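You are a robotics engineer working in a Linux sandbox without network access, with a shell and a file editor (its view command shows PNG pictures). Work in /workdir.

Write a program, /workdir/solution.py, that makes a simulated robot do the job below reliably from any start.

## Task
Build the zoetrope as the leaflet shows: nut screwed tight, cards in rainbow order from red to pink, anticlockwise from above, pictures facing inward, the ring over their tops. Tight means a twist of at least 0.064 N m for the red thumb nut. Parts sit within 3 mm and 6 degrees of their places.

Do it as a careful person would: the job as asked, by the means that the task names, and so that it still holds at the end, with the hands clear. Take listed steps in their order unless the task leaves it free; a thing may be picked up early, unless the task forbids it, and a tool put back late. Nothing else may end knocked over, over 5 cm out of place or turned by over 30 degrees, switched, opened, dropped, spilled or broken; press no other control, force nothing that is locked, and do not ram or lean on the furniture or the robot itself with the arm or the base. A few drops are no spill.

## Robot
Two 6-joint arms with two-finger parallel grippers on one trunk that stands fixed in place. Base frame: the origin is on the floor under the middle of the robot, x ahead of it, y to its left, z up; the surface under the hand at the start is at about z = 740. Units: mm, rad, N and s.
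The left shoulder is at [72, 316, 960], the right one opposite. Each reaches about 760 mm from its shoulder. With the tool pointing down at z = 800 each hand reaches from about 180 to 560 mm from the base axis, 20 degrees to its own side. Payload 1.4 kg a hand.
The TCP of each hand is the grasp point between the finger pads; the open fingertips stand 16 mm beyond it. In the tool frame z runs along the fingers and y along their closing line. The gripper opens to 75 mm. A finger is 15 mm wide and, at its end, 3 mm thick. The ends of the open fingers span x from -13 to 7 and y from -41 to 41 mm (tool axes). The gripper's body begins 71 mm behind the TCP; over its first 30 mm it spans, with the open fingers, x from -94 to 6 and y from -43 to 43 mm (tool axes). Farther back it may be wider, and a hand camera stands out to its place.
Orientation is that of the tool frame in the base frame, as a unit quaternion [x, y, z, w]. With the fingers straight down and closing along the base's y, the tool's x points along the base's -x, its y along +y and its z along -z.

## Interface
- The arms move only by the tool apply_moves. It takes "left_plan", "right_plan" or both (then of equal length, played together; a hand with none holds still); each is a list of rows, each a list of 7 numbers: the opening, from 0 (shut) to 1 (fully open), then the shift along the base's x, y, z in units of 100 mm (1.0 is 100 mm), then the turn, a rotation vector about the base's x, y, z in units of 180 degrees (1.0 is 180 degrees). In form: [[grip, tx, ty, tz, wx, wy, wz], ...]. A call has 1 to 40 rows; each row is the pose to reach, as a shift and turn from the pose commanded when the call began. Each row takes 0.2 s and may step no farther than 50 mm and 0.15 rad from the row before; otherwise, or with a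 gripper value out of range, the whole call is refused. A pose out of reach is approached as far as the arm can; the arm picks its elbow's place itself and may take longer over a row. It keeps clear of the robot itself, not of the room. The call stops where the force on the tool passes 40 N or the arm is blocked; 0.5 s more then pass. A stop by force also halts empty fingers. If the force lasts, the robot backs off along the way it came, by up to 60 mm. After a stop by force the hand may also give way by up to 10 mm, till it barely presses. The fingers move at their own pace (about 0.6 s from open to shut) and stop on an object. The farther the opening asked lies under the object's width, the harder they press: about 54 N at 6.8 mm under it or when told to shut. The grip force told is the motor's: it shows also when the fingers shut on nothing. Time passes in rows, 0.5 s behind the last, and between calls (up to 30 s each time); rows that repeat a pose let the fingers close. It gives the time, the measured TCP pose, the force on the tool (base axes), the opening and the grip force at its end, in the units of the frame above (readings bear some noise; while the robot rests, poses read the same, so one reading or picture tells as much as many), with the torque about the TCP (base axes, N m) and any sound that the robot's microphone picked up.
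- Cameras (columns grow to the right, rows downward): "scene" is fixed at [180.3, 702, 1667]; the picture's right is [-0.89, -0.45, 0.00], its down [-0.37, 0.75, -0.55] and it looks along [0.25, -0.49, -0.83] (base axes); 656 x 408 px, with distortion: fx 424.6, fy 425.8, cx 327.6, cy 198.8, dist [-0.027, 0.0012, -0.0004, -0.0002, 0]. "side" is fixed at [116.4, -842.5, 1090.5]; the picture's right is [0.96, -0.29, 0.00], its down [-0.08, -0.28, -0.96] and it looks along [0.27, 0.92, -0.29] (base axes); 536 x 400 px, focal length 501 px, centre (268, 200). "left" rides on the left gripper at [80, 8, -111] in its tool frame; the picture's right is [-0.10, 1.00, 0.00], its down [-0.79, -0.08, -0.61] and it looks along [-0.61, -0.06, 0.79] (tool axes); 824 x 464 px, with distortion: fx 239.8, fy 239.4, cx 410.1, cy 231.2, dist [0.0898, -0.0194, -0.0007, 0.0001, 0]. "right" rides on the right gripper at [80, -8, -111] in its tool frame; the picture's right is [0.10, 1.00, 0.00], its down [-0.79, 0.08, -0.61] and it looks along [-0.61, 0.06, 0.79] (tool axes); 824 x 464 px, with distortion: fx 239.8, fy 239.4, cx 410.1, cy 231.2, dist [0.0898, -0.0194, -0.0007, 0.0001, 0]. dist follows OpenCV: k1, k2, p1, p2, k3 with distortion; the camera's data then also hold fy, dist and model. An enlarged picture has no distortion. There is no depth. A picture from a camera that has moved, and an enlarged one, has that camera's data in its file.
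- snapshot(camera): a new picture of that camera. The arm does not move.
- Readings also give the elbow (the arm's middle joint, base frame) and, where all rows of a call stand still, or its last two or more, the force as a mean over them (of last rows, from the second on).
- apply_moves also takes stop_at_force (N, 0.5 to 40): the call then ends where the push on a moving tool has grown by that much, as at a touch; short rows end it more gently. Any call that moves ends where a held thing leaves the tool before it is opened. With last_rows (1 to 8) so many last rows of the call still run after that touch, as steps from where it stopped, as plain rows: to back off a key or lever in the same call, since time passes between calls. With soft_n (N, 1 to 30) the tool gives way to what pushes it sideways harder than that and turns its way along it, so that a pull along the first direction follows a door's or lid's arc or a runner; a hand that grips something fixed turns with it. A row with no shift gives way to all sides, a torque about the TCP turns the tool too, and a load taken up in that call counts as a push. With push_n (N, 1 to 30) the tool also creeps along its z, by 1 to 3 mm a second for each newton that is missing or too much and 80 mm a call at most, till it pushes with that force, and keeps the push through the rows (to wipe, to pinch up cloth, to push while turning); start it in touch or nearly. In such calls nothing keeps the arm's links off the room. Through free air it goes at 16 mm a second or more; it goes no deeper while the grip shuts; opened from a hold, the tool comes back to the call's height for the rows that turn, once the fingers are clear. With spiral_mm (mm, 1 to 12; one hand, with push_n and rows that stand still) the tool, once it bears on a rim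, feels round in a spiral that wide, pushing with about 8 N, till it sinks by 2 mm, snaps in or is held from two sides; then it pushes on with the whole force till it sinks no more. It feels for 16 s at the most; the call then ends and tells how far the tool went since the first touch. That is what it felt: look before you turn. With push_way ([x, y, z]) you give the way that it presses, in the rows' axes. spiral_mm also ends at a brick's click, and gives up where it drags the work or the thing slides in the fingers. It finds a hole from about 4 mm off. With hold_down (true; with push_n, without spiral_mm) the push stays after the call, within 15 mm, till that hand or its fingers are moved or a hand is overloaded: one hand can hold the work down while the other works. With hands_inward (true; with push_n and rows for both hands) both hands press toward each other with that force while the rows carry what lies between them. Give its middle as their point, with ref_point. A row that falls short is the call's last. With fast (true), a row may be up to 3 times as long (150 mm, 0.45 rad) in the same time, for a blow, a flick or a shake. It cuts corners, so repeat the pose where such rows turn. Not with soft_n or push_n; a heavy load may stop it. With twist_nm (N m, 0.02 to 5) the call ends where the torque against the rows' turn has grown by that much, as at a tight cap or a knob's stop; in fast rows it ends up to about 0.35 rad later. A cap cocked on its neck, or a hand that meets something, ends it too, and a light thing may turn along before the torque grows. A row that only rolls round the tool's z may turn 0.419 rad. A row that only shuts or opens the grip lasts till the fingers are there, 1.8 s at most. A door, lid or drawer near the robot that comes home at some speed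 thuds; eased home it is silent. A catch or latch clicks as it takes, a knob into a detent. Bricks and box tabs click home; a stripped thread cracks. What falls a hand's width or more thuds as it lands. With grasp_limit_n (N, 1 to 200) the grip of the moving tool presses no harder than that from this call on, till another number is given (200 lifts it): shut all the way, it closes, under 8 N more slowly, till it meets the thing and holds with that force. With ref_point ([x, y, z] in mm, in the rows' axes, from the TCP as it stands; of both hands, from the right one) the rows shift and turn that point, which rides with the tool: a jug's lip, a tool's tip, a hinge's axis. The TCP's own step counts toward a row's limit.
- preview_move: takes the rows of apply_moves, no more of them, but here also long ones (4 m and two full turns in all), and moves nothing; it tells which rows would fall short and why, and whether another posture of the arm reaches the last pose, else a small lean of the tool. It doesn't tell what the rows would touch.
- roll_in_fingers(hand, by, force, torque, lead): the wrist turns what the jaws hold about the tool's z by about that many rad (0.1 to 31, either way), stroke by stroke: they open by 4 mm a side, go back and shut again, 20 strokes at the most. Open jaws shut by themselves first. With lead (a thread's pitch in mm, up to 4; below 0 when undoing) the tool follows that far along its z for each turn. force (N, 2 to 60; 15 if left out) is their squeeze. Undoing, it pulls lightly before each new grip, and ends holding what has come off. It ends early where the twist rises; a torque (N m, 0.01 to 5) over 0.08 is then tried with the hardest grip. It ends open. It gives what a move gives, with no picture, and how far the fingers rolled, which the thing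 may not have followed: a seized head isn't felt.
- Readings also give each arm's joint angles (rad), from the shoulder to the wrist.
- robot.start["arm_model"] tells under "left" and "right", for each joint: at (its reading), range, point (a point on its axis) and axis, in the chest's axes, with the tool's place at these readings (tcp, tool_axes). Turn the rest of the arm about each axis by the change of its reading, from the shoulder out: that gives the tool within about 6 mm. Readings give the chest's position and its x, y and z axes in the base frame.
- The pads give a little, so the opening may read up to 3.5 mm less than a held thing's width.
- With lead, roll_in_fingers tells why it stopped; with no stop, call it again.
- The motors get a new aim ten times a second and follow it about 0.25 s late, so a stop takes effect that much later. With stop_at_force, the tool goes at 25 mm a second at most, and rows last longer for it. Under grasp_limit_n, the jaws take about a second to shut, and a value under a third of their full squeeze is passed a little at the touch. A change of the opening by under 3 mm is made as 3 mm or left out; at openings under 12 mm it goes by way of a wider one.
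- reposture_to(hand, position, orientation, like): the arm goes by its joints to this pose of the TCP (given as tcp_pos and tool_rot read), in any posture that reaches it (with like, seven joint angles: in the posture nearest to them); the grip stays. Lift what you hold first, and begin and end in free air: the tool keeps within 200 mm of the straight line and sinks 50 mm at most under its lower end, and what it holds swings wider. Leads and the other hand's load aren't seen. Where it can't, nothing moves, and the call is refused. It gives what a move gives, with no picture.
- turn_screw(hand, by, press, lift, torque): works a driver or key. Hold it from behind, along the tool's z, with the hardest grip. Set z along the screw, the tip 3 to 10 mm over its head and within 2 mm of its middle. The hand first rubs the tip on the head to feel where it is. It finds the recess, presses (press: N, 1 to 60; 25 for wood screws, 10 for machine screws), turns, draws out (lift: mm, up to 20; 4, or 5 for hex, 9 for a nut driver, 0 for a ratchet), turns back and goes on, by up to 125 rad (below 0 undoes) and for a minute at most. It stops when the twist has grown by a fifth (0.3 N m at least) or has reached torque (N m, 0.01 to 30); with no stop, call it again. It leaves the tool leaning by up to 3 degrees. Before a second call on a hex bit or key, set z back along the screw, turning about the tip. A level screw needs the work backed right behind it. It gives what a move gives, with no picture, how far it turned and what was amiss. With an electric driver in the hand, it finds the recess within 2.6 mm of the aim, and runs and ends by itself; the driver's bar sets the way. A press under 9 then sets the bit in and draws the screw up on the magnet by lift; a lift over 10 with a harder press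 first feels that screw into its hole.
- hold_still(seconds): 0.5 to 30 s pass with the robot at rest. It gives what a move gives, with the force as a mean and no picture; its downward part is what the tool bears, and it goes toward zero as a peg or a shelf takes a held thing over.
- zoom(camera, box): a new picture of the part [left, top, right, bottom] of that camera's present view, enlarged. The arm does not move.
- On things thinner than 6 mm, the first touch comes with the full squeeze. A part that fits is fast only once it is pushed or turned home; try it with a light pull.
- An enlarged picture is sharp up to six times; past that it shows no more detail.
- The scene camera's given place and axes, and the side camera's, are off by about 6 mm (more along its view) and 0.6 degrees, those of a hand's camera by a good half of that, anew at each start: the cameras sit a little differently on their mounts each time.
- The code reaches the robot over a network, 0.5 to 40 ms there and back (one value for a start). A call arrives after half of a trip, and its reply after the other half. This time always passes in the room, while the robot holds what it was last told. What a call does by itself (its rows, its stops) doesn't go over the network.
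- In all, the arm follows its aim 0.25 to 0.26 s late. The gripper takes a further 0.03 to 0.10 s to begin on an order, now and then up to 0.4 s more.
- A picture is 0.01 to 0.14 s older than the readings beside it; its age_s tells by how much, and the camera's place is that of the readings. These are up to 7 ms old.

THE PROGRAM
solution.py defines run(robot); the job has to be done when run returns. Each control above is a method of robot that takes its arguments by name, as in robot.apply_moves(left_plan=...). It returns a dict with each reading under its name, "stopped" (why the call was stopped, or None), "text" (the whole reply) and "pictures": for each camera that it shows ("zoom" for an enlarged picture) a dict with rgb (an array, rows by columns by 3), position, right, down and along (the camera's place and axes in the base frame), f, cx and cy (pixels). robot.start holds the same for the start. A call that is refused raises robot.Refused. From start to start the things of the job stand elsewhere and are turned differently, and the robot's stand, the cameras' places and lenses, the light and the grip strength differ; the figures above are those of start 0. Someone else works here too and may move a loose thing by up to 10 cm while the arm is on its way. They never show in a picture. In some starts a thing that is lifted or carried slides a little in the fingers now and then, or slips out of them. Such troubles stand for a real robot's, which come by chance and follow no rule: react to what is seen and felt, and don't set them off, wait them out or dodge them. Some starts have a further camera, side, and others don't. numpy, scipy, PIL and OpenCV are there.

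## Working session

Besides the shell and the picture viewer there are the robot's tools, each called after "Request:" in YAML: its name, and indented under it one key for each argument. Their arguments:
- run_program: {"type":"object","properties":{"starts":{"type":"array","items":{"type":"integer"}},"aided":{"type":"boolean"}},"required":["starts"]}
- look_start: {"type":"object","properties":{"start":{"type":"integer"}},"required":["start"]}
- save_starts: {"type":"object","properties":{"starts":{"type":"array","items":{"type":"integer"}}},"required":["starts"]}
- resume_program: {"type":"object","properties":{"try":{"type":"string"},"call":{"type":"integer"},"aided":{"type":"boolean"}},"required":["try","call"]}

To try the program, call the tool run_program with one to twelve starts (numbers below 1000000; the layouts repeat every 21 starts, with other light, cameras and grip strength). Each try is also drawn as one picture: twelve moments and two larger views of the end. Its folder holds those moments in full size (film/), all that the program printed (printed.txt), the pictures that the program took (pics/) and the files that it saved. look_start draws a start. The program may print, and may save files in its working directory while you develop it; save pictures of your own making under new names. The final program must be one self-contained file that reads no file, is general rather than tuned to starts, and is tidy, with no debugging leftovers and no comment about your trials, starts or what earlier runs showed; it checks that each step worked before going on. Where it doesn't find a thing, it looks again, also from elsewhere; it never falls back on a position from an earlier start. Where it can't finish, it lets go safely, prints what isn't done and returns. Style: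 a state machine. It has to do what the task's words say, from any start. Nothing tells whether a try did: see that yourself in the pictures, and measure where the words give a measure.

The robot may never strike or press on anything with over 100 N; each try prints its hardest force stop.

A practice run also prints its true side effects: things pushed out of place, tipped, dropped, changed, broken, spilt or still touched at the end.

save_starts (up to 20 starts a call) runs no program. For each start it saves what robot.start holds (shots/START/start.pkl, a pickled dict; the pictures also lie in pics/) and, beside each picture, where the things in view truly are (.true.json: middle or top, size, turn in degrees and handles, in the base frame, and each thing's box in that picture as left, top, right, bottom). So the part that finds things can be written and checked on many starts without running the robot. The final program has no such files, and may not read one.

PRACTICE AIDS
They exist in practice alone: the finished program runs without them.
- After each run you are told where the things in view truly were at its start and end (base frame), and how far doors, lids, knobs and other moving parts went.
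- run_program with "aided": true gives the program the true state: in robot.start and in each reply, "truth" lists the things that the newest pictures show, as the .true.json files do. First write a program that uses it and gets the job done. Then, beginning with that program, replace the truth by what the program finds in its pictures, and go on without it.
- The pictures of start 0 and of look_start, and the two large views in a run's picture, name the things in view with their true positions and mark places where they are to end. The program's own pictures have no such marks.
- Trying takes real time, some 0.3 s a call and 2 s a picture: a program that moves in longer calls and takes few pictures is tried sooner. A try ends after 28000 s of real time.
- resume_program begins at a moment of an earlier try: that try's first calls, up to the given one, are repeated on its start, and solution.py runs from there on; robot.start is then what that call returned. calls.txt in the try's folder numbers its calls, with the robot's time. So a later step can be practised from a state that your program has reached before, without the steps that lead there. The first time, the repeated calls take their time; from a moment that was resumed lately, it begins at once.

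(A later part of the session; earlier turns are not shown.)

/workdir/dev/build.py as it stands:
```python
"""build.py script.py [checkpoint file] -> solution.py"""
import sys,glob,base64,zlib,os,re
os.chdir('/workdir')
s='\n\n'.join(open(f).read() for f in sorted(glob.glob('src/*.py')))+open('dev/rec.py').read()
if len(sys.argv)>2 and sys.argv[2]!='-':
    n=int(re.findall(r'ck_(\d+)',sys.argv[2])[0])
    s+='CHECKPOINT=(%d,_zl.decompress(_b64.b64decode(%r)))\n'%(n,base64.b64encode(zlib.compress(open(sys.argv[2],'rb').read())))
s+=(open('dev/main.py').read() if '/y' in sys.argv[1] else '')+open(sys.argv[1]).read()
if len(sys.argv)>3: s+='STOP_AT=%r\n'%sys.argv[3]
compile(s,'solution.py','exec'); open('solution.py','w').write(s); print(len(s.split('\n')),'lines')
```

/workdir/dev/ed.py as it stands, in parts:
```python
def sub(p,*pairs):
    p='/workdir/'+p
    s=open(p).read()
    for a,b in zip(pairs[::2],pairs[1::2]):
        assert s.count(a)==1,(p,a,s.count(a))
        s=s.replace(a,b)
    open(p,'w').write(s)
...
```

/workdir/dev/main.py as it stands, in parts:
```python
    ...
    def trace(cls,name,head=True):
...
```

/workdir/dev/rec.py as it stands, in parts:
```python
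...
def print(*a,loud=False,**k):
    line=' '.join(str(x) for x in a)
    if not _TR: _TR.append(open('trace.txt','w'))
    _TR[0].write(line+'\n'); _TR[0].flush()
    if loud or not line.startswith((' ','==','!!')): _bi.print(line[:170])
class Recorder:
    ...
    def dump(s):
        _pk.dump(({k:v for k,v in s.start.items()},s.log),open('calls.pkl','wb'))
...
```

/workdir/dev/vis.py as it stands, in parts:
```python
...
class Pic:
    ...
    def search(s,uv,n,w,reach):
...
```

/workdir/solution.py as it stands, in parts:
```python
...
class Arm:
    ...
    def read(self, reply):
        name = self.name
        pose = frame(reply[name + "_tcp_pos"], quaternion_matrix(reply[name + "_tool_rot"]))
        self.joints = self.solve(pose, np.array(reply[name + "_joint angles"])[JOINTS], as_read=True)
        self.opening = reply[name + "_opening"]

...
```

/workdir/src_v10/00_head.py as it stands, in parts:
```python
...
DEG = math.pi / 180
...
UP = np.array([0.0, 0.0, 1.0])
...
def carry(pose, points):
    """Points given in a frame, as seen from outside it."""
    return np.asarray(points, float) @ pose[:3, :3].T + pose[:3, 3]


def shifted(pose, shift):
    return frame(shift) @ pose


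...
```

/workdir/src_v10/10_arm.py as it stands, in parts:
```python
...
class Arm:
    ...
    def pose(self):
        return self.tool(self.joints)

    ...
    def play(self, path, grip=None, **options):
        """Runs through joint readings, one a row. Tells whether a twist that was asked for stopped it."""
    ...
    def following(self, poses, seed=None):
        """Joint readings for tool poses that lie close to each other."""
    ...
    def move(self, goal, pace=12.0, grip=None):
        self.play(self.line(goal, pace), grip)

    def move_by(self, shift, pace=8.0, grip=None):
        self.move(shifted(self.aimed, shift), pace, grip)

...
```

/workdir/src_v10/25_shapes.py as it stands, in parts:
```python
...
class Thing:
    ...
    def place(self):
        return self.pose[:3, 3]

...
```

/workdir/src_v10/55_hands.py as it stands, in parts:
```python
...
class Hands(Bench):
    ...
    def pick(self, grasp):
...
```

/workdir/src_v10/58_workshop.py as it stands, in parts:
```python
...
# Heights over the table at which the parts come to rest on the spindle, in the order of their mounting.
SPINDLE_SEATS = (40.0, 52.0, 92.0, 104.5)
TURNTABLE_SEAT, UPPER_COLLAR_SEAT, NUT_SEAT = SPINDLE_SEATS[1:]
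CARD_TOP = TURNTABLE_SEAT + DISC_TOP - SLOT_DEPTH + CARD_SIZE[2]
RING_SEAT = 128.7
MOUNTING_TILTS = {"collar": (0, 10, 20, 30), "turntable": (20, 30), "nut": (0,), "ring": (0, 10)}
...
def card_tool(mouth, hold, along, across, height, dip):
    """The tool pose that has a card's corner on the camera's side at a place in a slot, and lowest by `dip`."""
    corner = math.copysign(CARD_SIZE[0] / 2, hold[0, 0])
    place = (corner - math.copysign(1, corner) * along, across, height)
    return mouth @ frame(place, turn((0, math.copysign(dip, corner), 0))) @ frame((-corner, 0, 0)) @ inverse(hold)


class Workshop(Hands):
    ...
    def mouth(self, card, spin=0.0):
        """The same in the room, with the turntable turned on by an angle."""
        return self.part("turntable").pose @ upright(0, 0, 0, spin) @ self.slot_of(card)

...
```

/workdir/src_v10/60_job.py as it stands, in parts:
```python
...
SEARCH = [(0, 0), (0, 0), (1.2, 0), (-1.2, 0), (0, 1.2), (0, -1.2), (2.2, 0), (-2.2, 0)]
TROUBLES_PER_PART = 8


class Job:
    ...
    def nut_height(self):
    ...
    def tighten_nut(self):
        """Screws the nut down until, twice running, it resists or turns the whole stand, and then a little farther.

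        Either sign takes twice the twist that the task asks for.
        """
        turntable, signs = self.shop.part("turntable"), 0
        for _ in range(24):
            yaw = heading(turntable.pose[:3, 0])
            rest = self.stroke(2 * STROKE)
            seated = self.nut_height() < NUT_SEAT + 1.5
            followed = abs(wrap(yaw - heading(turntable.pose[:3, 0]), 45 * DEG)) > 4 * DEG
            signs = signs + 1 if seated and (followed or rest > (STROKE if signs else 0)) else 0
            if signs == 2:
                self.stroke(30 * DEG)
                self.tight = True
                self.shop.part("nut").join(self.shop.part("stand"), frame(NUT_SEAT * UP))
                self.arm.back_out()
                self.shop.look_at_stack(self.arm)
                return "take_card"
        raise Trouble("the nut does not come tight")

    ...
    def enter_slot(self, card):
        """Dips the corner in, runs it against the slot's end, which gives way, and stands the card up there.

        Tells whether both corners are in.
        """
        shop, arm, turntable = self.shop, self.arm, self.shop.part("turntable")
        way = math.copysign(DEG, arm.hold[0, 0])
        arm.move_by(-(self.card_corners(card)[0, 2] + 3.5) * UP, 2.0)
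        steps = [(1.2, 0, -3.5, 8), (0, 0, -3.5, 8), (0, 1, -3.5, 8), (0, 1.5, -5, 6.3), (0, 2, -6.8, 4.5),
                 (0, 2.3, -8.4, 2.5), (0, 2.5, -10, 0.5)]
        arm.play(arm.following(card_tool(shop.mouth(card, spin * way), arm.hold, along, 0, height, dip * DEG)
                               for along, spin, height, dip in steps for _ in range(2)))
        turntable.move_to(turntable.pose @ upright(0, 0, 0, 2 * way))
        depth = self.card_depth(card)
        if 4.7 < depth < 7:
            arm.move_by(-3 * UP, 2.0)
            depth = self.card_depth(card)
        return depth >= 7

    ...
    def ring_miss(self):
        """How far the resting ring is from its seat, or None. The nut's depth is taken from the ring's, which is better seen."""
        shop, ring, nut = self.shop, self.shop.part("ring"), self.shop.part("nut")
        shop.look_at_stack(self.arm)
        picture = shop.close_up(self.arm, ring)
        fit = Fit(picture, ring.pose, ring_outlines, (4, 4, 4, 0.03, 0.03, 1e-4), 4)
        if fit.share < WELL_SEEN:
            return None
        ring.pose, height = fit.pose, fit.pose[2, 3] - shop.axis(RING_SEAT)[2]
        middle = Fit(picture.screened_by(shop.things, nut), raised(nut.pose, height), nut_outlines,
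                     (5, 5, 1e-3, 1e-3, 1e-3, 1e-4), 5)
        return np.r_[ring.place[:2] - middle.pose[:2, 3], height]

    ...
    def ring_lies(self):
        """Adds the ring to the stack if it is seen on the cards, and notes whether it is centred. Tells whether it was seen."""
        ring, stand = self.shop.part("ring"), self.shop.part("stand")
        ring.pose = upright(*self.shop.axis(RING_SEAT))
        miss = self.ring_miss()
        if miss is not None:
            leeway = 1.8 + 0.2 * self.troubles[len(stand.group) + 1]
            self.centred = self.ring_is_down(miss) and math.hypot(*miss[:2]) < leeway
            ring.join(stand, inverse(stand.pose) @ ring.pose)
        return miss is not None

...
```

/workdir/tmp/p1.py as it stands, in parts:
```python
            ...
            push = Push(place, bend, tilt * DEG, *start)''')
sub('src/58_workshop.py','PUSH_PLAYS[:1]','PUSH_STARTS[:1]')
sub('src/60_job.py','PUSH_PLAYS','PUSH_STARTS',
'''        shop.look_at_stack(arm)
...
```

View /workdir/tmp/m.png

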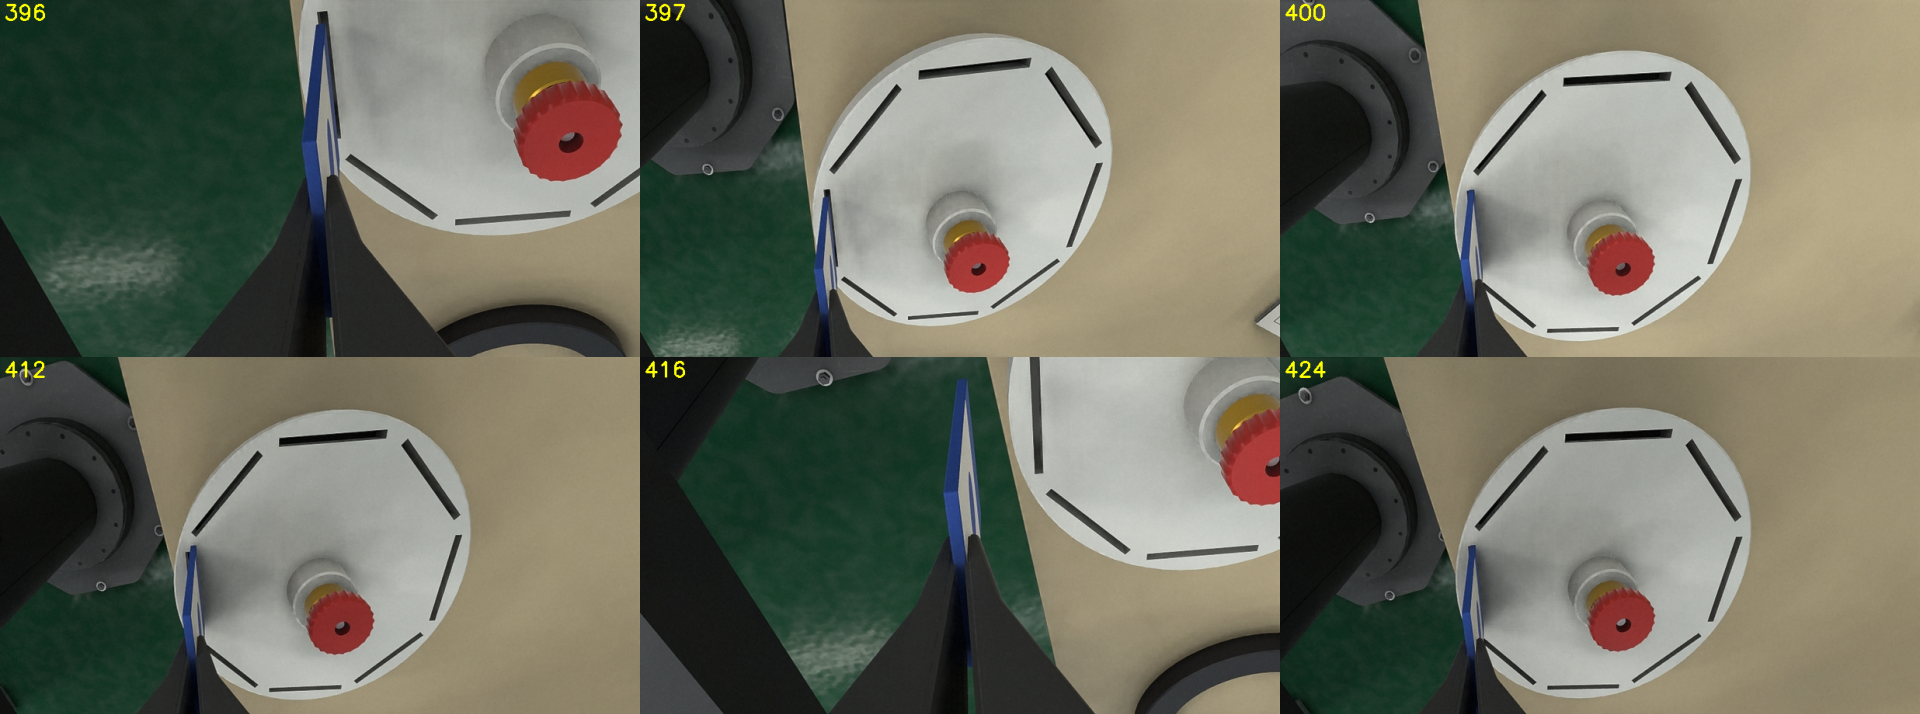

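```bash
cd /workdir && cat > tmp/e81.py <<'E'
import re,glob,os,numpy as np
np.set_printoptions(precision=2,suppress=True,linewidth=170)
V=lambda s:np.array([float(x) for x in s.split()])
rows=[]
for d in sorted(glob.glob('/workdir/runs/04[4-8]_*')+glob.glob('/workdir/runs/05*')):
    lags=[];yaw=None;cc=None
    for l in open(d+'/trace.txt'):
        if 'pick(left' in l: lags=[]
        m=re.search(r'fit slots share ([\d.]+).*yaw (\S+)',l)
        if m and float(m[1])>0.8: yaw=float(m[2])
        m=re.search(r'card_corners -> \[(.*?)\] lag \[(.*?)\]',l)
        if m: cc=V(m[1]); lag=V(m[2])
        if m and cc[2]>0: lags.append(lag)
        m=re.search(r'aim_card -> True lag \[(.*?)\]',l)
        if m: L0=V(m[1]); c0=cc; y0=yaw; mean=np.mean(lags,0); n=len(lags)
        m=re.search(r'\[(\d+)\] enter_slot -> (\w+) lag \[(.*?)\]',l)
        if m: rows.append((os.path.basename(d),int(m[1]),m[2]=='True',L0,mean,V(m[3]),c0,cc,(yaw-y0)*np.sign(c0[0]) if yaw is not None else 0,n))
print(len(rows),sum(not r[2] for r in rows))
L0=np.array([r[3] for r in rows]); M=np.array([r[4] for r in rows]); L1=np.array([r[5] for r in rows]); ok=np.array([r[2] for r in rows])
for nm,A in(('last',L0),('mean',M)):
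  for k in range(3):
    b=np.polyfit(A[ok,k],L1[ok,k],1); print(nm,k,'slope',b,'sd before',L1[ok,k].std().round(2),'after',(L1[ok,k]-np.polyval(b,A[ok,k])).std().round(2),'mean L0',A[:,k].mean().round(2),'sd',A[:,k].std().round(2))
mag=np.hypot(*L0[:,:2].T)
for a,b in((0,.7),(.7,1.2),(1.2,1.7),(1.7,2.2),(2.2,9)):
    s=(mag>=a)&(mag<b); print(a,b,s.sum(),(~ok[s]).sum())
for r in rows:
    if not r[2]: print(r[0],r[1],'L0',r[3],'L1',r[5],'c0',r[6][:3],'c1',r[7],'spin %.1f'%r[8])
sp=np.array([r[8] for r in rows]); print(np.percentile(sp[ok],[0,5,25,50,75,95,100]))
import pickle; pickle.dump(rows,open('/workdir/tmp/entries.pkl','wb'))
E
python3 tmp/e81.py
```

```text
313 20
last 0 slope [0.43 0.19] sd before 0.8 after 0.73 mean L0 -0.2 sd 0.88
last 1 slope [0.25 0.01] sd before 0.75 after 0.73 mean L0 0.55 sd 0.74
last 2 slope [ 0.13 -0.17] sd before 0.69 after 0.68 mean L0 -0.49 sd 0.83
mean 0 slope [0.45 0.21] sd before 0.8 after 0.74 mean L0 -0.21 sd 0.82
mean 1 slope [ 0.31 -0.04] sd before 0.75 after 0.72 mean L0 0.59 sd 0.68
mean 2 slope [ 0.18 -0.16] sd before 0.69 after 0.68 mean L0 -0.39 sd 0.67
0 0.7 89 2
0.7 1.2 105 5
1.2 1.7 62 0
1.7 2.2 37 5
2.2 9 20 8
044_start53 599 L0 [-0.58  0.11 -0.15] L1 [-0.61  0.27  1.07] c0 [-20.03  -0.06   4.19] c1 [-23.04   0.26  -5.85  22.95   0.37  -5.05] spin 1.9
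045_start30 422 L0 [-0.54  1.01  0.25] L1 [2.49 1.38 5.16] c0 [23.64 -0.49  6.41] c1 [ 24.01   1.76  -2.49 -21.81  -2.03  -0.93] spin -2.3
045_start30 695 L0 [ 0.26  1.16 -0.83] L1 [ 5.79 -3.08  6.1 ] c0 [22.04 -1.73  6.39] c1 [ 11.29  -3.91  -5.76 -34.67  -3.07  -3.88] spin 0.0
046_start35 559 L0 [ 0.58  2.64 -1.95] L1 [ 0.61 -1.08  4.37] c0 [-20.34  -0.04   2.76] c1 [-20.55  -2.75  -4.33  25.44  -1.85  -3.88] spin 2.5
047_start26 393 L0 [-0.45  0.87 -0.5 ] L1 [0.62 2.23 3.33] c0 [-21.35   0.25   3.32] c1 [-24.48   0.89  -4.38  21.52   1.42  -4.67] spin 3.2
047_start26 411 L0 [-0.3   0.85 -0.87] L1 [0.5  2.19 3.8 ] c0 [-20.7   -0.1    2.76] c1 [-25.39   1.45  -4.    20.61   1.82  -4.29] spin 3.1
048_start65 430 L0 [ 0.48 -0.52 -0.24] L1 [-0.47 -1.32  4.61] c0 [-20.78   0.14   3.66] c1 [-22.61  -3.26  -2.72  23.38  -3.61  -2.  ] spin 0.7
050_start95 677 L0 [-1.81 -0.36 -1.21] L1 [-0.73  0.7   3.44] c0 [20.83 -0.06  3.42] c1 [ 24.79  -2.77  -5.4  -21.2   -3.24  -4.6 ] spin 0.0
051_start116 476 L0 [-0.06  0.62  0.43] L1 [-1.79  0.1   3.64] c0 [20.06  0.25  3.12] c1 [ 23.53  -0.1   -4.49 -22.47   0.15  -4.27] spin 3.0
052_start43 400 L0 [ 1.93  1.3  -0.33] L1 [1.19 1.5  4.09] c0 [-19.83  -0.52   3.87] c1 [-21.56   0.77  -3.61  24.38   3.18  -3.48] spin 5.6
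052_start43 412 L0 [2.31 1.08 1.64] L1 [2.11 1.46 4.71] c0 [-20.85  -0.2    4.8 ] c1 [-24.59   3.2   -3.25  21.39   4.59  -3.32] spin 4.2
052_start43 424 L0 [1.82 0.77 1.74] L1 [1.82 1.89 4.48] c0 [-20.61   0.91   4.45] c1 [-22.     1.44  -3.43  23.92   4.14  -3.45] spin 5.9
052_start43 445 L0 [2.55 0.45 0.7 ] L1 [2.02 2.7  4.36] c0 [-21.1   -0.56   3.57] c1 [-27.25   2.23  -3.62  18.74   1.88  -3.98] spin 2.1
052_start43 457 L0 [2.03 0.62 0.63] L1 [2.11 1.19 4.56] c0 [-20.87   1.07   2.69] c1 [-21.86   1.17  -3.5   24.09   3.26  -3.5 ] spin 5.3
052_start43 469 L0 [1.72 0.44 1.56] L1 [3.23 2.26 4.17] c0 [-19.53  -1.09   3.89] c1 [-24.12   1.97  -3.59  21.83   4.2   -3.52] spin 5.3
052_start43 483 L0 [1.77 1.75 1.23] L1 [3.25 2.92 4.09] c0 [-20.44   0.15   4.88] c1 [-26.12   1.61  -3.56  19.84   3.64  -3.56] spin 5.1
052_start43 501 L0 [ 2.95  1.62 -0.2 ] L1 [2.69 2.02 3.64] c0 [-20.66  -0.22   3.41] c1 [-28.46   2.72  -3.64  17.54   2.7   -3.69] spin 2.6
052_start43 721 L0 [ 2.53  0.27 -0.36] L1 [4.25 1.43 3.77] c0 [-20.63   0.14   3.65] c1 [-27.11   0.77  -5.56  18.88   1.43  -5.82] spin 3.4
052_start43 748 L0 [ 1.88 -0.08 -0.36] L1 [3.99 0.24 4.56] c0 [-21.13  -0.36   4.15] c1 [-24.65   1.83  -4.42  21.32   3.44  -4.54] spin 4.5
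052_start43 803 L0 [ 2.64 -0.81  0.01] L1 [0.69 0.77 3.69] c0 [-21.03  -0.13   3.39] c1 [-23.64   1.43  -4.28  22.32   3.26  -4.36] spin 4.8
[-1.7   0.    2.2   2.7   3.1   3.64  4.6 ]
```

```bash
cd /workdir && python3 - <<'E'
import sys; sys.path.insert(0,'dev')
from ed import *
sub('src/60_job.py','''        way = math.copysign(DEG, arm.hold[0, 0])
        arm.move_by(''','''        way, allowance = math.copysign(DEG, arm.hold[0, 0]), STEADY_LAG * (arm.aimed - arm.pose)[:3, 3] * (1, 1, 0)
        arm.move_by(''',
'''        arm.play(arm.following(card_tool(shop.mouth(card, spin * way), arm.hold, along, 0, height, dip * DEG)
                               for along, spin, height, dip in steps for _ in range(2)))
''','''        poses = [card_tool(shop.mouth(card, spin * way), arm.hold, along, 0, height, dip * DEG)
                 for along, spin, height, dip in steps]
        arm.play(arm.following(shifted(pose, allowance) for pose in poses for _ in range(2)))
''',
'''TROUBLES_PER_PART = 8
''','''# The share of the tool's offset from its aim that is still there after the next move.
STEADY_LAG = 0.6
TROUBLES_PER_PART = 8
''',
"self.nut_height() < NUT_SEAT + 1.5","self.nut_height() < NUT_SEAT + 1",
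'''        """How far the resting ring is from its seat, or None. The nut's depth is taken from the ring's, which is better seen."""
''','''        """How far the resting ring is from its seat, or None.

        The nut's depth is taken from the ring's, which is better seen. The ring's axis counts
        down at the turntable, which rocks on the spindle while the hand bears on one side.
        """
''',
"np.r_[ring.place[:2] - middle.pose[:2, 3], height]","np.r_[carry(ring.pose, -60 * UP)[:2] - middle.pose[:2, 3], height]",
"leeway = 1.8 + 0.2","leeway = 1.6 + 0.2")
sub('src/58_workshop.py',"92.0, 104.5)","92.0, 105.2)","RING_SEAT = 128.7","RING_SEAT = 128.5")
E
grep -h "nut_height ->" runs/052_start{14,19,43}/trace.txt | cut -c1-40 | tr '\n' ' '; grep -n "start_nut: the nut\|fit_ring: the ring" -B14 runs/052_start45/trace.txt runs/052_start19/trace.txt | cut -c1-190; python3 dev/audit.py 052 2>&1 | tail -30
```

```text
  [258] nut_height -> 109.85 lag [-2.12    [265] nut_height -> 109.5 lag [-0.89     [272] nut_height -> 109.01 lag [-3.29    [279] nut_height -> 108.08 lag [-2.23    [286] nut_height -> 107.64 lag [-2.94    [293] nut_height -> 106.72 lag [-2.92    [300] nut_height -> 106.25 lag [-2.78    [307] nut_height -> 105.77 lag [-2.78    [314] nut_height -> 104.74 lag [-2.23    [321] nut_height -> 103.93 lag [ 0.11    [328] nut_height -> 103.69 lag [ 0.31    [269] nut_height -> 109.83 lag [-1.27    [276] nut_height -> 109.5 lag [-2.02 -   [283] nut_height -> 108.91 lag [-1.59    [290] nut_height -> 108.75 lag [-2.11    [297] nut_height -> 107.98 lag [-0.89    [304] nut_height -> 107.06 lag [-1.96    [311] nut_height -> 106.8 lag [-1.62 -   [318] nut_height -> 106.22 lag [-2.09    [325] nut_height -> 105.44 lag [-2.71    [332] nut_height -> 104.38 lag [ 0.27    [339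] nut_height -> 103.97 lag [-0.2     [283] nut_height -> 110.08 lag [ 1.41    [290] nut_height -> 109.72 lag [ 1.97    [297] nut_height -> 109.1 lag [ 2.49 -   [304] nut_height -> 108.58 lag [ 1.04    [311] nut_height -> 108.17 lag [ 1.98    [318] nut_height -> 107.52 lag [ 1.65    [325] nut_height -> 106.93 lag [ 1.99    [332] nut_height -> 106.07 lag [ 2.48    [339] nut_height -> 105.18 lag [ 0.4     [346] nut_height -> 103.81 lag [-0.21    [353] nut_height -> 104.34 lag [-0.41  runs/052_start45/trace.txt-96-   [210] fit look_at_load collar step [-0.19  0.01  0.09] [0.06 0.19 0.  ] share 1.00 at [377.72  32.08 861.1 ]
runs/052_start45/trace.txt-97-   [211] fit look turntable step [ 0.32 -0.98  1.22] [ 0.15  0.09 -0.  ] share 1.00 at [378.38  30.83 793.22]
runs/052_start45/trace.txt-98-   [211] fit slots share 0.99 at [378.3   30.82 792.75] yaw -54.4
runs/052_start45/trace.txt-99-  [214] hover -> None lag [-0.97  1.51 -1.24]
runs/052_start45/trace.txt-100-  [218] let_down -> True lag [-0.91  1.43  1.78]
runs/052_start45/trace.txt-101-== checkpoint 220 t=349 next: check_part (cpu 10)
runs/052_start45/trace.txt-102-   [221] fit look turntable step [-0.59 -0.03  1.32] [ 0.26 -0.12  0.  ] share 1.00 at [378.13  31.46 793.32]
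runs/052_start45/trace.txt-103-   [221] fit slots share 0.99 at [378.14  31.39 793.05] yaw -54.3
runs/052_start45/trace.txt-104-   [222] fit height_on_spindle collar step [-0.21 -0.61 -0.63] [-0.   -0.01 -0.  ] share 1.00 at [377.75  30.63 832.42]
runs/052_start45/trace.txt-105-  [222] take_in -> True lag [ 0.04 -0.95  0.67]
runs/052_start45/trace.txt-106-== checkpoint 222 t=349 next: start_nut (cpu 0)
runs/052_start45/trace.txt-107- [222 t=349] pick(left nut tilt0 lean0)
runs/052_start45/trace.txt-108-   [226] fit look nut step [0. 0. 0.] [0. 0. 0.] share 0.00 at [573.23 214.21 740.  ]
runs/052_start45/trace.txt-109-!! TROUBLE at call 226
runs/052_start45/trace.txt:110:start_nut: the nut is not where it was
--
runs/052_start19/trace.txt-476-  [625] card_corners -> [ 22.39   0.23  -9.22 -23.6   -0.18  -8.51] lag [-0.19 -0.37 -0.02]
runs/052_start19/trace.txt-477-  [625] enter_slot -> True lag [-0.19 -0.37 -0.02]
runs/052_start19/trace.txt-478-== checkpoint 625 t=821 next: seat_card (cpu 1)
runs/052_start19/trace.txt-479-  [626] card_corners -> [ 23.13   0.39 -17.05 -22.87   0.05 -16.74] lag [-0.37  0.67  3.08]
runs/052_start19/trace.txt-480-== checkpoint 629 t=827 next: check_part (cpu 0)
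runs/052_start19/trace.txt-481-   [630] fit look turntable step [-0.4   1.96  2.08] [-0.14 -0.05  0.  ] share 1.00 at [380.55  37.13 794.08]
runs/052_start19/trace.txt-482-   [630] fit slots share 0.73 at [380.55  37.85 793.75] yaw -40.8
runs/052_start19/trace.txt-483-   [630] fit slots share 0.82 at [380.57  37.49 793.92] yaw -40.5
runs/052_start19/trace.txt-484-   [631] fit standing_card orange step [-0.44  0.08  0.32] [-1.83 -0.45 -2.04] share 0.94
runs/052_start19/trace.txt-485-  [631] take_in -> True lag [ 0.7   0.6  -1.62]
runs/052_start19/trace.txt-486-== checkpoint 631 t=827 next: fit_ring (cpu 0)
runs/052_start19/trace.txt-487- [631 t=827] pick(right ring tilt0 lean0)
runs/052_start19/trace.txt-488-   [636] fit look ring step [ 3.2   0.34 -0.23] [ 0.01 -0.    0.  ] share 0.05 at [ 380.83 -341.39  739.77]
runs/052_start19/trace.txt-489-!! TROUBLE at call 636
runs/052_start19/trace.txt:490:fit_ring: the ring is not where it was
look_at_load stand 12 0.92(52_20:70) 0.96(52_20:74) 0.97(52_16:71) 0.97(52_16:75) 0.97(52_43:93) 0.98(52_14:58) 0.98(52_19:78) 0.99(52_45:54) 0.99(52_45:62) | step z -1.36 0.54
look_at_load turntable 38 0.93(52_14:138) 0.95(52_16:139) 0.95(52_16:143) 0.95(52_16:148) 0.95(52_16:153) 0.95(52_19:153) 0.95(52_19:156) 0.95(52_19:159) 0.95(52_20:147) | step z -0.82 0.08
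peek stand 24 0.60(52_20:143) 0.62(52_20:163) 0.71(52_45:149) 0.72(52_45:144) 0.74(52_20:153) 0.76(52_20:148) 0.76(52_20:158) 0.80(52_16:144) 0.80(52_43:182) | step z -0.15 0.1
ring_miss nut 21 0.67(52_43:936) 0.70(52_14:685) 0.72(52_14:677) 0.73(52_14:681) 0.73(52_43:924) 0.77(52_43:928) 0.78(52_19:701) 0.78(52_43:920) 0.78(52_43:932) | step z 0.0 0.0
ring_miss ring 21 0.72(52_14:681) 0.74(52_14:677) 0.76(52_14:685) 0.85(52_43:928) 0.85(52_43:932) 0.85(52_43:936) 0.87(52_43:920) 0.87(52_43:924) 0.93(52_19:693) | step z -4.21 1.24
standing_card card 101 0.00(52_16:510) 0.00(52_16:518) 0.00(52_16:526) 0.00(52_16:534) 0.00(52_16:542) 0.00(52_16:550) 0.00(52_16:558) 0.00(52_16:561) 0.02(52_16:529) | step z -1.78 1.27
thread_holds turntable 5 0.93(52_14:249) 0.95(52_16:235) 0.95(52_20:264) 1.00(52_19:260) 1.00(52_43:274) | step z 1.33 2.8
let_down []
aim [('True', '52_43:409', np.float64(1.64)), ('True', '52_43:421', np.float64(1.74)), ('True', '52_43:466', np.float64(1.56)), ('True', '52_43:480', np.float64(1.23)), ('True', '52_43:581', np.float64(2.19)), ('True', '52_43:760', np.float64(1.58))]
52_14:677 [-0.55 -1.42 -2.64] 2.7 
52_14:681 [-0.51  0.53 -2.26] 2.59 
52_14:685 [-0.49  1.02 -1.59] -0.19 <<
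52_19:689 [-2.63 -3.1  -4.42] 3.1 
52_19:693 [-0.22  1.09 -4.7 ] 2.94 
52_19:697 [-0.48  0.44 -4.72] 3.34 
52_19:701 [-1.98  3.95 -3.  ] -0.13 <<
52_19:742 [-2.42  0.04 -4.27] 3.44 
52_19:746 [ 0.52 -0.73 -4.48] 3.4 
52_19:750 [ 3.12  2.38 -2.17] -0.11 <<
52_19:793 [-2.35 -0.16 -4.24] 3.3 
52_19:797 [ 0.06  0.13 -4.29] 3.31 
52_19:801 [ 0.61  0.79 -2.26] -0.79 <<
52_20:684 [-1.22 -2.26 -4.74] 2.88 
52_20:688 [ 0.29  0.14 -4.27] 3.03 
52_20:692 [ 0.73  1.34 -3.16] -1.39 <<
52_43:920 [-0.7  -2.89 -2.19] 2.7 
52_43:924 [ 0.82  1.11 -2.01] 3.0 
52_43:928 [-1.4  -0.23 -2.49] 2.95 
52_43:932 [-0.05  0.57 -2.36] 3.14 
52_43:936 [-0.19  1.56 -0.88] -1.18 <<
```

```bash
cd /workdir && python3 dev/build.py dev/main.py && python3 -c "import ast;ast.parse(open('solution.py').read())"
```

```text
2904 lines
```

Request:
run_program:
  starts: [52,55,60,47,71,72]

```text
start 52: the program ran to its end; ended at 912 s after 649 calls; force stops 0; side effects: none; picture: runs/053_start52/film.png
truly, at the start (base frame, mm): spindle stand middle [520.0, 128.0, 797.0], turned 21.0 degrees; brass collar middle [599.0, -22.0, 746.0], turned -78.0 degrees; brass collar middle [655.0, -5.0, 746.0], turned 172.0 degrees; slotted turntable middle [459.0, -118.0, 760.0], turned -92.0 degrees; red picture card middle [371.0, 245.0, 788.0], turned 86.0 degrees; orange picture card middle [567.0, 339.0, 788.0], turned 87.0 degrees; yellow picture card middle [382.0, 376.0, 788.0], turned 86.0 degrees; green picture card middle [573.0, 471.0, 788.0], turned 87.0 degrees; teal picture card middle [565.0, 273.0, 788.0], turned 87.0 degrees; blue picture card middle [387.0, 442.0, 788.0], turned 86.0 degrees; purple picture card middle [570.0, 405.0, 788.0], turned 87.0 degrees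; pink picture card middle [377.0, 311.0, 788.0], turned 86.0 degrees; black rim ring middle [481.0, -353.0, 748.0], turned -174.0 degrees; red thumb nut middle [474.0, 0.0, 747.0], turned -106.0 degrees; card rack middle [381.0, 343.0, 749.0], turned -94.0 degrees
truly, at the end (base frame, mm): spindle stand middle [374.0, 67.0, 797.0], turned -18.0 degrees; brass collar middle [374.0, 67.0, 786.0], turned -78.0 degrees; brass collar middle [374.0, 67.0, 838.0], turned 170.0 degrees; slotted turntable middle [374.0, 67.0, 812.0], turned -91.0 degrees; red picture card middle [422.0, 115.0, 838.0], turned 134.0 degrees; orange picture card middle [375.0, 134.0, 838.0], turned 179.0 degrees; yellow picture card middle [327.0, 116.0, 838.0], turned -136.0 degrees; green picture card middle [306.0, 68.0, 838.0], turned -91.0 degrees; teal picture card middle [325.0, 20.0, 838.0], turned -46.0 degrees; blue picture card middle [372.0, -1.0, 838.0], turned -1.0 degrees; purple picture card middle [421.0, 19.0, 838.0], turned 44.0 degrees; pink picture card middle [441.0, 66.0, 838.0], turned 89.0 degrees; black rim ring middle [374.0, 67.0, 877.0], turned -156.0 degrees; red thumb nut middle [374.0, 67.0, 852.0], turned -155.0 degrees; card rack middle [381.0, 343.0, 749.0], turned -94.0 degrees; card rack middle [563.0, 372.0, 749.0], turned -93.0 degrees
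The zoetrope is built.

start 55: the program ran to its end; ended at 879 s after 641 calls; force stops 0; side effects: none; picture: runs/053_start55/film.png
truly, at the start (base frame, mm): spindle stand middle [593.0, 76.0, 797.0], turned 111.0 degrees; brass collar middle [366.0, 165.0, 746.0], turned 66.0 degrees; brass collar middle [466.0, 46.0, 746.0], turned -96.0 degrees; slotted turntable middle [544.0, -148.0, 760.0], turned -75.0 degrees; red picture card middle [451.0, 218.0, 788.0], turned 86.0 degrees; orange picture card middle [557.0, 361.0, 788.0], turned 78.0 degrees; yellow picture card middle [461.0, 350.0, 788.0], turned 86.0 degrees; green picture card middle [585.0, 490.0, 788.0], turned 78.0 degrees; teal picture card middle [543.0, 296.0, 788.0], turned 78.0 degrees; blue picture card middle [467.0, 416.0, 788.0], turned 86.0 degrees; purple picture card middle [571.0, 425.0, 788.0], turned 78.0 degrees; pink picture card middle [456.0, 284.0, 788.0], turned 86.0 degrees; black rim ring middle [572.0, -348.0, 748.0], turned 84.0 degrees; red thumb nut middle [395.0, 284.0, 747.0], turned -91.0 degrees; card rack middle [460.0, 317.0, 749.0], turned -94.0 degrees; card rack middle [566.0, 393.0, 749.0], turned -102.0 degrees
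truly, at the end (base frame, mm): spindle stand middle [421.0, 42.0, 797.0], turned 78.0 degrees; brass collar middle [421.0, 42.0, 838.0], turned 42.0 degrees; brass collar middle [421.0, 42.0, 786.0], turned -99.0 degrees; slotted turntable middle [421.0, 42.0, 812.0], turned -22.0 degrees; red picture card middle [447.0, 105.0, 838.0], turned 158.0 degrees; orange picture card middle [396.0, 104.0, 838.0], turned -157.0 degrees; yellow picture card middle [359.0, 67.0, 838.0], turned -112.0 degrees; green picture card middle [359.0, 16.0, 838.0], turned -67.0 degrees; teal picture card middle [396.0, -21.0, 838.0], turned -22.0 degrees; blue picture card middle [448.0, -21.0, 838.0], turned 23.0 degrees; purple picture card middle [485.0, 16.0, 838.0], turned 68.0 degrees; pink picture card middle [484.0, 69.0, 838.0], turned 113.0 degrees; black rim ring middle [422.0, 42.0, 877.0], turned 155.0 degrees; red thumb nut middle [421.0, 42.0, 852.0], turned 176.0 degrees; card rack middle [462.0, 317.0, 749.0], turned -95.0 degrees; card rack middle [566.0, 392.0, 749.0], turned -102.0 degrees
The zoetrope is built.

start 60: the program ran to its end; ended at 1002 s after 765 calls; force stops 0; side effects: none; picture: runs/053_start60/film.png
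truly, at the start (base frame, mm): spindle stand middle [677.0, 281.0, 797.0], turned 172.0 degrees; brass collar middle [528.0, 110.0, 746.0], turned -109.0 degrees; brass collar middle [403.0, 158.0, 746.0], turned 50.0 degrees; slotted turntable middle [668.0, 12.0, 760.0], turned -76.0 degrees; red picture card middle [417.0, 328.0, 788.0], turned 72.0 degrees; orange picture card middle [558.0, 403.0, 788.0], turned 88.0 degrees; yellow picture card middle [457.0, 454.0, 788.0], turned 72.0 degrees; green picture card middle [562.0, 535.0, 788.0], turned 88.0 degrees; teal picture card middle [556.0, 337.0, 788.0], turned 88.0 degrees; blue picture card middle [477.0, 517.0, 788.0], turned 72.0 degrees; purple picture card middle [560.0, 469.0, 788.0], turned 88.0 degrees; pink picture card middle [437.0, 391.0, 788.0], turned 72.0 degrees; black rim ring middle [548.0, -216.0, 748.0], turned -55.0 degrees; red thumb nut middle [474.0, -38.0, 747.0], turned -82.0 degrees; card rack middle [448.0, 422.0, 749.0], turned -108.0 degrees; card rack middle [560.0, 436.0, 749.0], turned -92.0 degrees
truly, at the end (base frame, mm): spindle stand middle [416.0, 32.0, 797.0], turned 121.0 degrees; brass collar middle [416.0, 32.0, 838.0], turned -47.0 degrees; brass collar middle [416.0, 32.0, 786.0], turned 24.0 degrees; slotted turntable middle [416.0, 32.0, 812.0], turned 49.0 degrees; red picture card middle [349.0, 27.0, 838.0], turned -86.0 degrees; orange picture card middle [371.0, -20.0, 838.0], turned -41.0 degrees; yellow picture card middle [421.0, -36.0, 838.0], turned 4.0 degrees; green picture card middle [468.0, -12.0, 838.0], turned 49.0 degrees; teal picture card middle [484.0, 37.0, 838.0], turned 94.0 degrees; blue picture card middle [460.0, 84.0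, 838.0], turned 139.0 degrees; purple picture card middle [411.0, 100.0, 838.0], turned -176.0 degrees; pink picture card middle [365.0, 76.0, 838.0], turned -131.0 degrees; black rim ring middle [417.0, 32.0, 877.0], turned -2.0 degrees; red thumb nut middle [416.0, 32.0, 852.0], turned 114.0 degrees; card rack middle [448.0, 422.0, 749.0], turned -108.0 degrees; card rack middle [562.0, 436.0, 749.0], turned -92.0 degrees
The zoetrope is built.

start 47: the program ran to its end; ended at 942 s after 740 calls; force stops 0; side effects: none; picture: runs/053_start47/film.png
truly, at the start (base frame, mm): spindle stand middle [450.0, 196.0, 797.0], turned 158.0 degrees; brass collar middle [350.0, -11.0, 746.0], turned 118.0 degrees; brass collar middle [667.0, 42.0, 746.0], turned 88.0 degrees; slotted turntable middle [565.0, -75.0, 760.0], turned -90.0 degrees; red picture card middle [396.0, 329.0, 788.0], turned 92.0 degrees; orange picture card middle [517.0, 407.0, 788.0], turned 85.0 degrees; yellow picture card middle [391.0, 461.0, 788.0], turned 92.0 degrees; green picture card middle [530.0, 538.0, 788.0], turned 85.0 degrees; teal picture card middle [511.0, 341.0, 788.0], turned 85.0 degrees; blue picture card middle [388.0, 527.0, 788.0], turned 92.0 degrees; purple picture card middle [524.0, 472.0, 788.0], turned 85.0 degrees; pink picture card middle [393.0, 395.0, 788.0], turned 92.0 degrees; black rim ring middle [433.0, -308.0, 748.0], turned -108.0 degrees; red thumb nut middle [366.0, -69.0, 747.0], turned -59.0 degrees; card rack middle [393.0, 428.0, 749.0], turned -88.0 degrees; card rack middle [522.0, 439.0, 749.0], turned -95.0 degrees
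truly, at the end (base frame, mm): spindle stand middle [369.0, 81.0, 797.0], turned 115.0 degrees; brass collar middle [369.0, 81.0, 786.0], turned -139.0 degrees; brass collar middle [370.0, 81.0, 838.0], turned 81.0 degrees; slotted turntable middle [370.0, 81.0, 812.0], turned -58.0 degrees; red picture card middle [427.0, 117.0, 838.0], turned 122.0 degrees; orange picture card middle [384.0, 147.0, 838.0], turned 167.0 degrees; yellow picture card middle [334.0, 138.0, 838.0], turned -148.0 degrees; green picture card middle [303.0, 97.0, 838.0], turned -103.0 degrees; teal picture card middle [312.0, 46.0, 838.0], turned -58.0 degrees; blue picture card middle [354.0, 15.0, 838.0], turned -13.0 degrees; purple picture card middle [406.0, 23.0, 838.0], turned 32.0 degrees; pink picture card middle [436.0, 66.0, 838.0], turned 77.0 degrees; black rim ring middle [370.0, 81.0, 877.0], turned -117.0 degrees; red thumb nut middle [369.0, 81.0, 852.0], turned -33.0 degrees; card rack middle [393.0, 428.0, 749.0], turned -88.0 degrees; card rack middle [521.0, 439.0, 749.0], turned -95.0 degrees
The zoetrope is built.

start 71: the program ran to its end; ended at 971 s after 738 calls; force stops 0; side effects: none; picture: runs/053_start71/film.png
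truly, at the start (base frame, mm): spindle stand middle [489.0, 120.0, 797.0], turned 77.0 degrees; brass collar middle [656.0, 23.0, 746.0], turned -11.0 degrees; brass collar middle [359.0, -103.0, 746.0], turned -33.0 degrees; slotted turntable middle [477.0, -68.0, 760.0], turned -93.0 degrees; red picture card middle [386.0, 248.0, 788.0], turned 95.0 degrees; orange picture card middle [586.0, 324.0, 788.0], turned 114.0 degrees; yellow picture card middle [376.0, 379.0, 788.0], turned 95.0 degrees; green picture card middle [533.0, 445.0, 788.0], turned 114.0 degrees; teal picture card middle [612.0, 264.0, 788.0], turned 114.0 degrees; blue picture card middle [370.0, 445.0, 788.0], turned 95.0 degrees; purple picture card middle [559.0, 385.0, 788.0], turned 114.0 degrees; pink picture card middle [381.0, 313.0, 788.0], turned 95.0 degrees; black rim ring middle [468.0, -329.0, 748.0], turned 59.0 degrees; red thumb nut middle [452.0, 236.0, 747.0], turned 98.0 degrees; card rack middle [380.0, 346.0, 749.0], turned -85.0 degrees; card rack middle [574.0, 355.0, 749.0], turned -66.0 degrees
truly, at the end (base frame, mm): spindle stand middle [368.0, 52.0, 797.0], turned 33.0 degrees; brass collar middle [368.0, 52.0, 838.0], turned -77.0 degrees; brass collar middle [368.0, 52.0, 786.0], turned 14.0 degrees; slotted turntable middle [368.0, 52.0, 812.0], turned -120.0 degrees; red picture card middle [310.0, 87.0, 838.0], turned -120.0 degrees; orange picture card middle [302.0, 35.0, 838.0], turned -75.0 degrees; yellow picture card middle [334.0, -6.0, 838.0], turned -30.0 degrees; green picture card middle [386.0, -14.0, 838.0], turned 15.0 degrees; teal picture card middle [426.0, 19.0, 838.0], turned 60.0 degrees; blue picture card middle [434.0, 70.0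, 838.0], turned 105.0 degrees; purple picture card middle [402.0, 111.0, 838.0], turned 150.0 degrees; pink picture card middle [351.0, 118.0, 838.0], turned -165.0 degrees; black rim ring middle [368.0, 52.0, 877.0], turned 70.0 degrees; red thumb nut middle [368.0, 52.0, 852.0], turned 84.0 degrees; card rack middle [380.0, 346.0, 749.0], turned -85.0 degrees; card rack middle [560.0, 359.0, 749.0], turned -66.0 degrees
The zoetrope is built.

start 72: the program ran to its end; ended at 955 s after 736 calls; force stops 0; side effects: none; picture: runs/053_start72/film.png
truly, at the start (base frame, mm): spindle stand middle [465.0, 68.0, 797.0], turned -94.0 degrees; brass collar middle [363.0, 47.0, 746.0], turned -36.0 degrees; brass collar middle [537.0, -49.0, 746.0], turned -118.0 degrees; slotted turntable middle [546.0, -172.0, 760.0], turned -104.0 degrees; red picture card middle [403.0, 228.0, 788.0], turned 89.0 degrees; orange picture card middle [578.0, 303.0, 788.0], turned 114.0 degrees; yellow picture card middle [406.0, 360.0, 788.0], turned 89.0 degrees; green picture card middle [525.0, 424.0, 788.0], turned 114.0 degrees; teal picture card middle [605.0, 243.0, 788.0], turned 114.0 degrees; blue picture card middle [407.0, 426.0, 788.0], turned 89.0 degrees; purple picture card middle [552.0, 364.0, 788.0], turned 114.0 degrees; pink picture card middle [404.0, 294.0, 788.0], turned 89.0 degrees; black rim ring middle [470.0, -358.0, 748.0], turned -93.0 degrees; red thumb nut middle [363.0, -156.0, 747.0], turned -171.0 degrees; card rack middle [407.0, 327.0, 749.0], turned -91.0 degrees; card rack middle [567.0, 334.0, 749.0], turned -66.0 degrees
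truly, at the end (base frame, mm): spindle stand middle [368.0, 38.0, 797.0], turned -128.0 degrees; brass collar middle [368.0, 38.0, 786.0], turned -61.0 degrees; brass collar middle [368.0, 38.0, 838.0], turned -73.0 degrees; slotted turntable middle [368.0, 38.0, 812.0], turned -46.0 degrees; red picture card middle [415.0, -11.0, 838.0], turned 44.0 degrees; orange picture card middle [435.0, 37.0, 838.0], turned 89.0 degrees; yellow picture card middle [417.0, 86.0, 838.0], turned 134.0 degrees; green picture card middle [369.0, 106.0, 838.0], turned 179.0 degrees; teal picture card middle [321.0, 87.0, 838.0], turned -136.0 degrees; blue picture card middle [300.0, 40.0, 838.0], turned -91.0 degrees; purple picture card middle [319.0, -9.0, 838.0], turned -46.0 degrees; pink picture card middle [366.0, -30.0, 838.0], turned -1.0 degrees; black rim ring middle [368.0, 38.0, 877.0], turned -58.0 degrees; red thumb nut middle [368.0, 38.0, 852.0], turned 141.0 degrees; card rack middle [407.0, 327.0, 749.0], turned -91.0 degrees; card rack middle [552.0, 335.0, 749.0], turned -67.0 degrees
The zoetrope is built.
```

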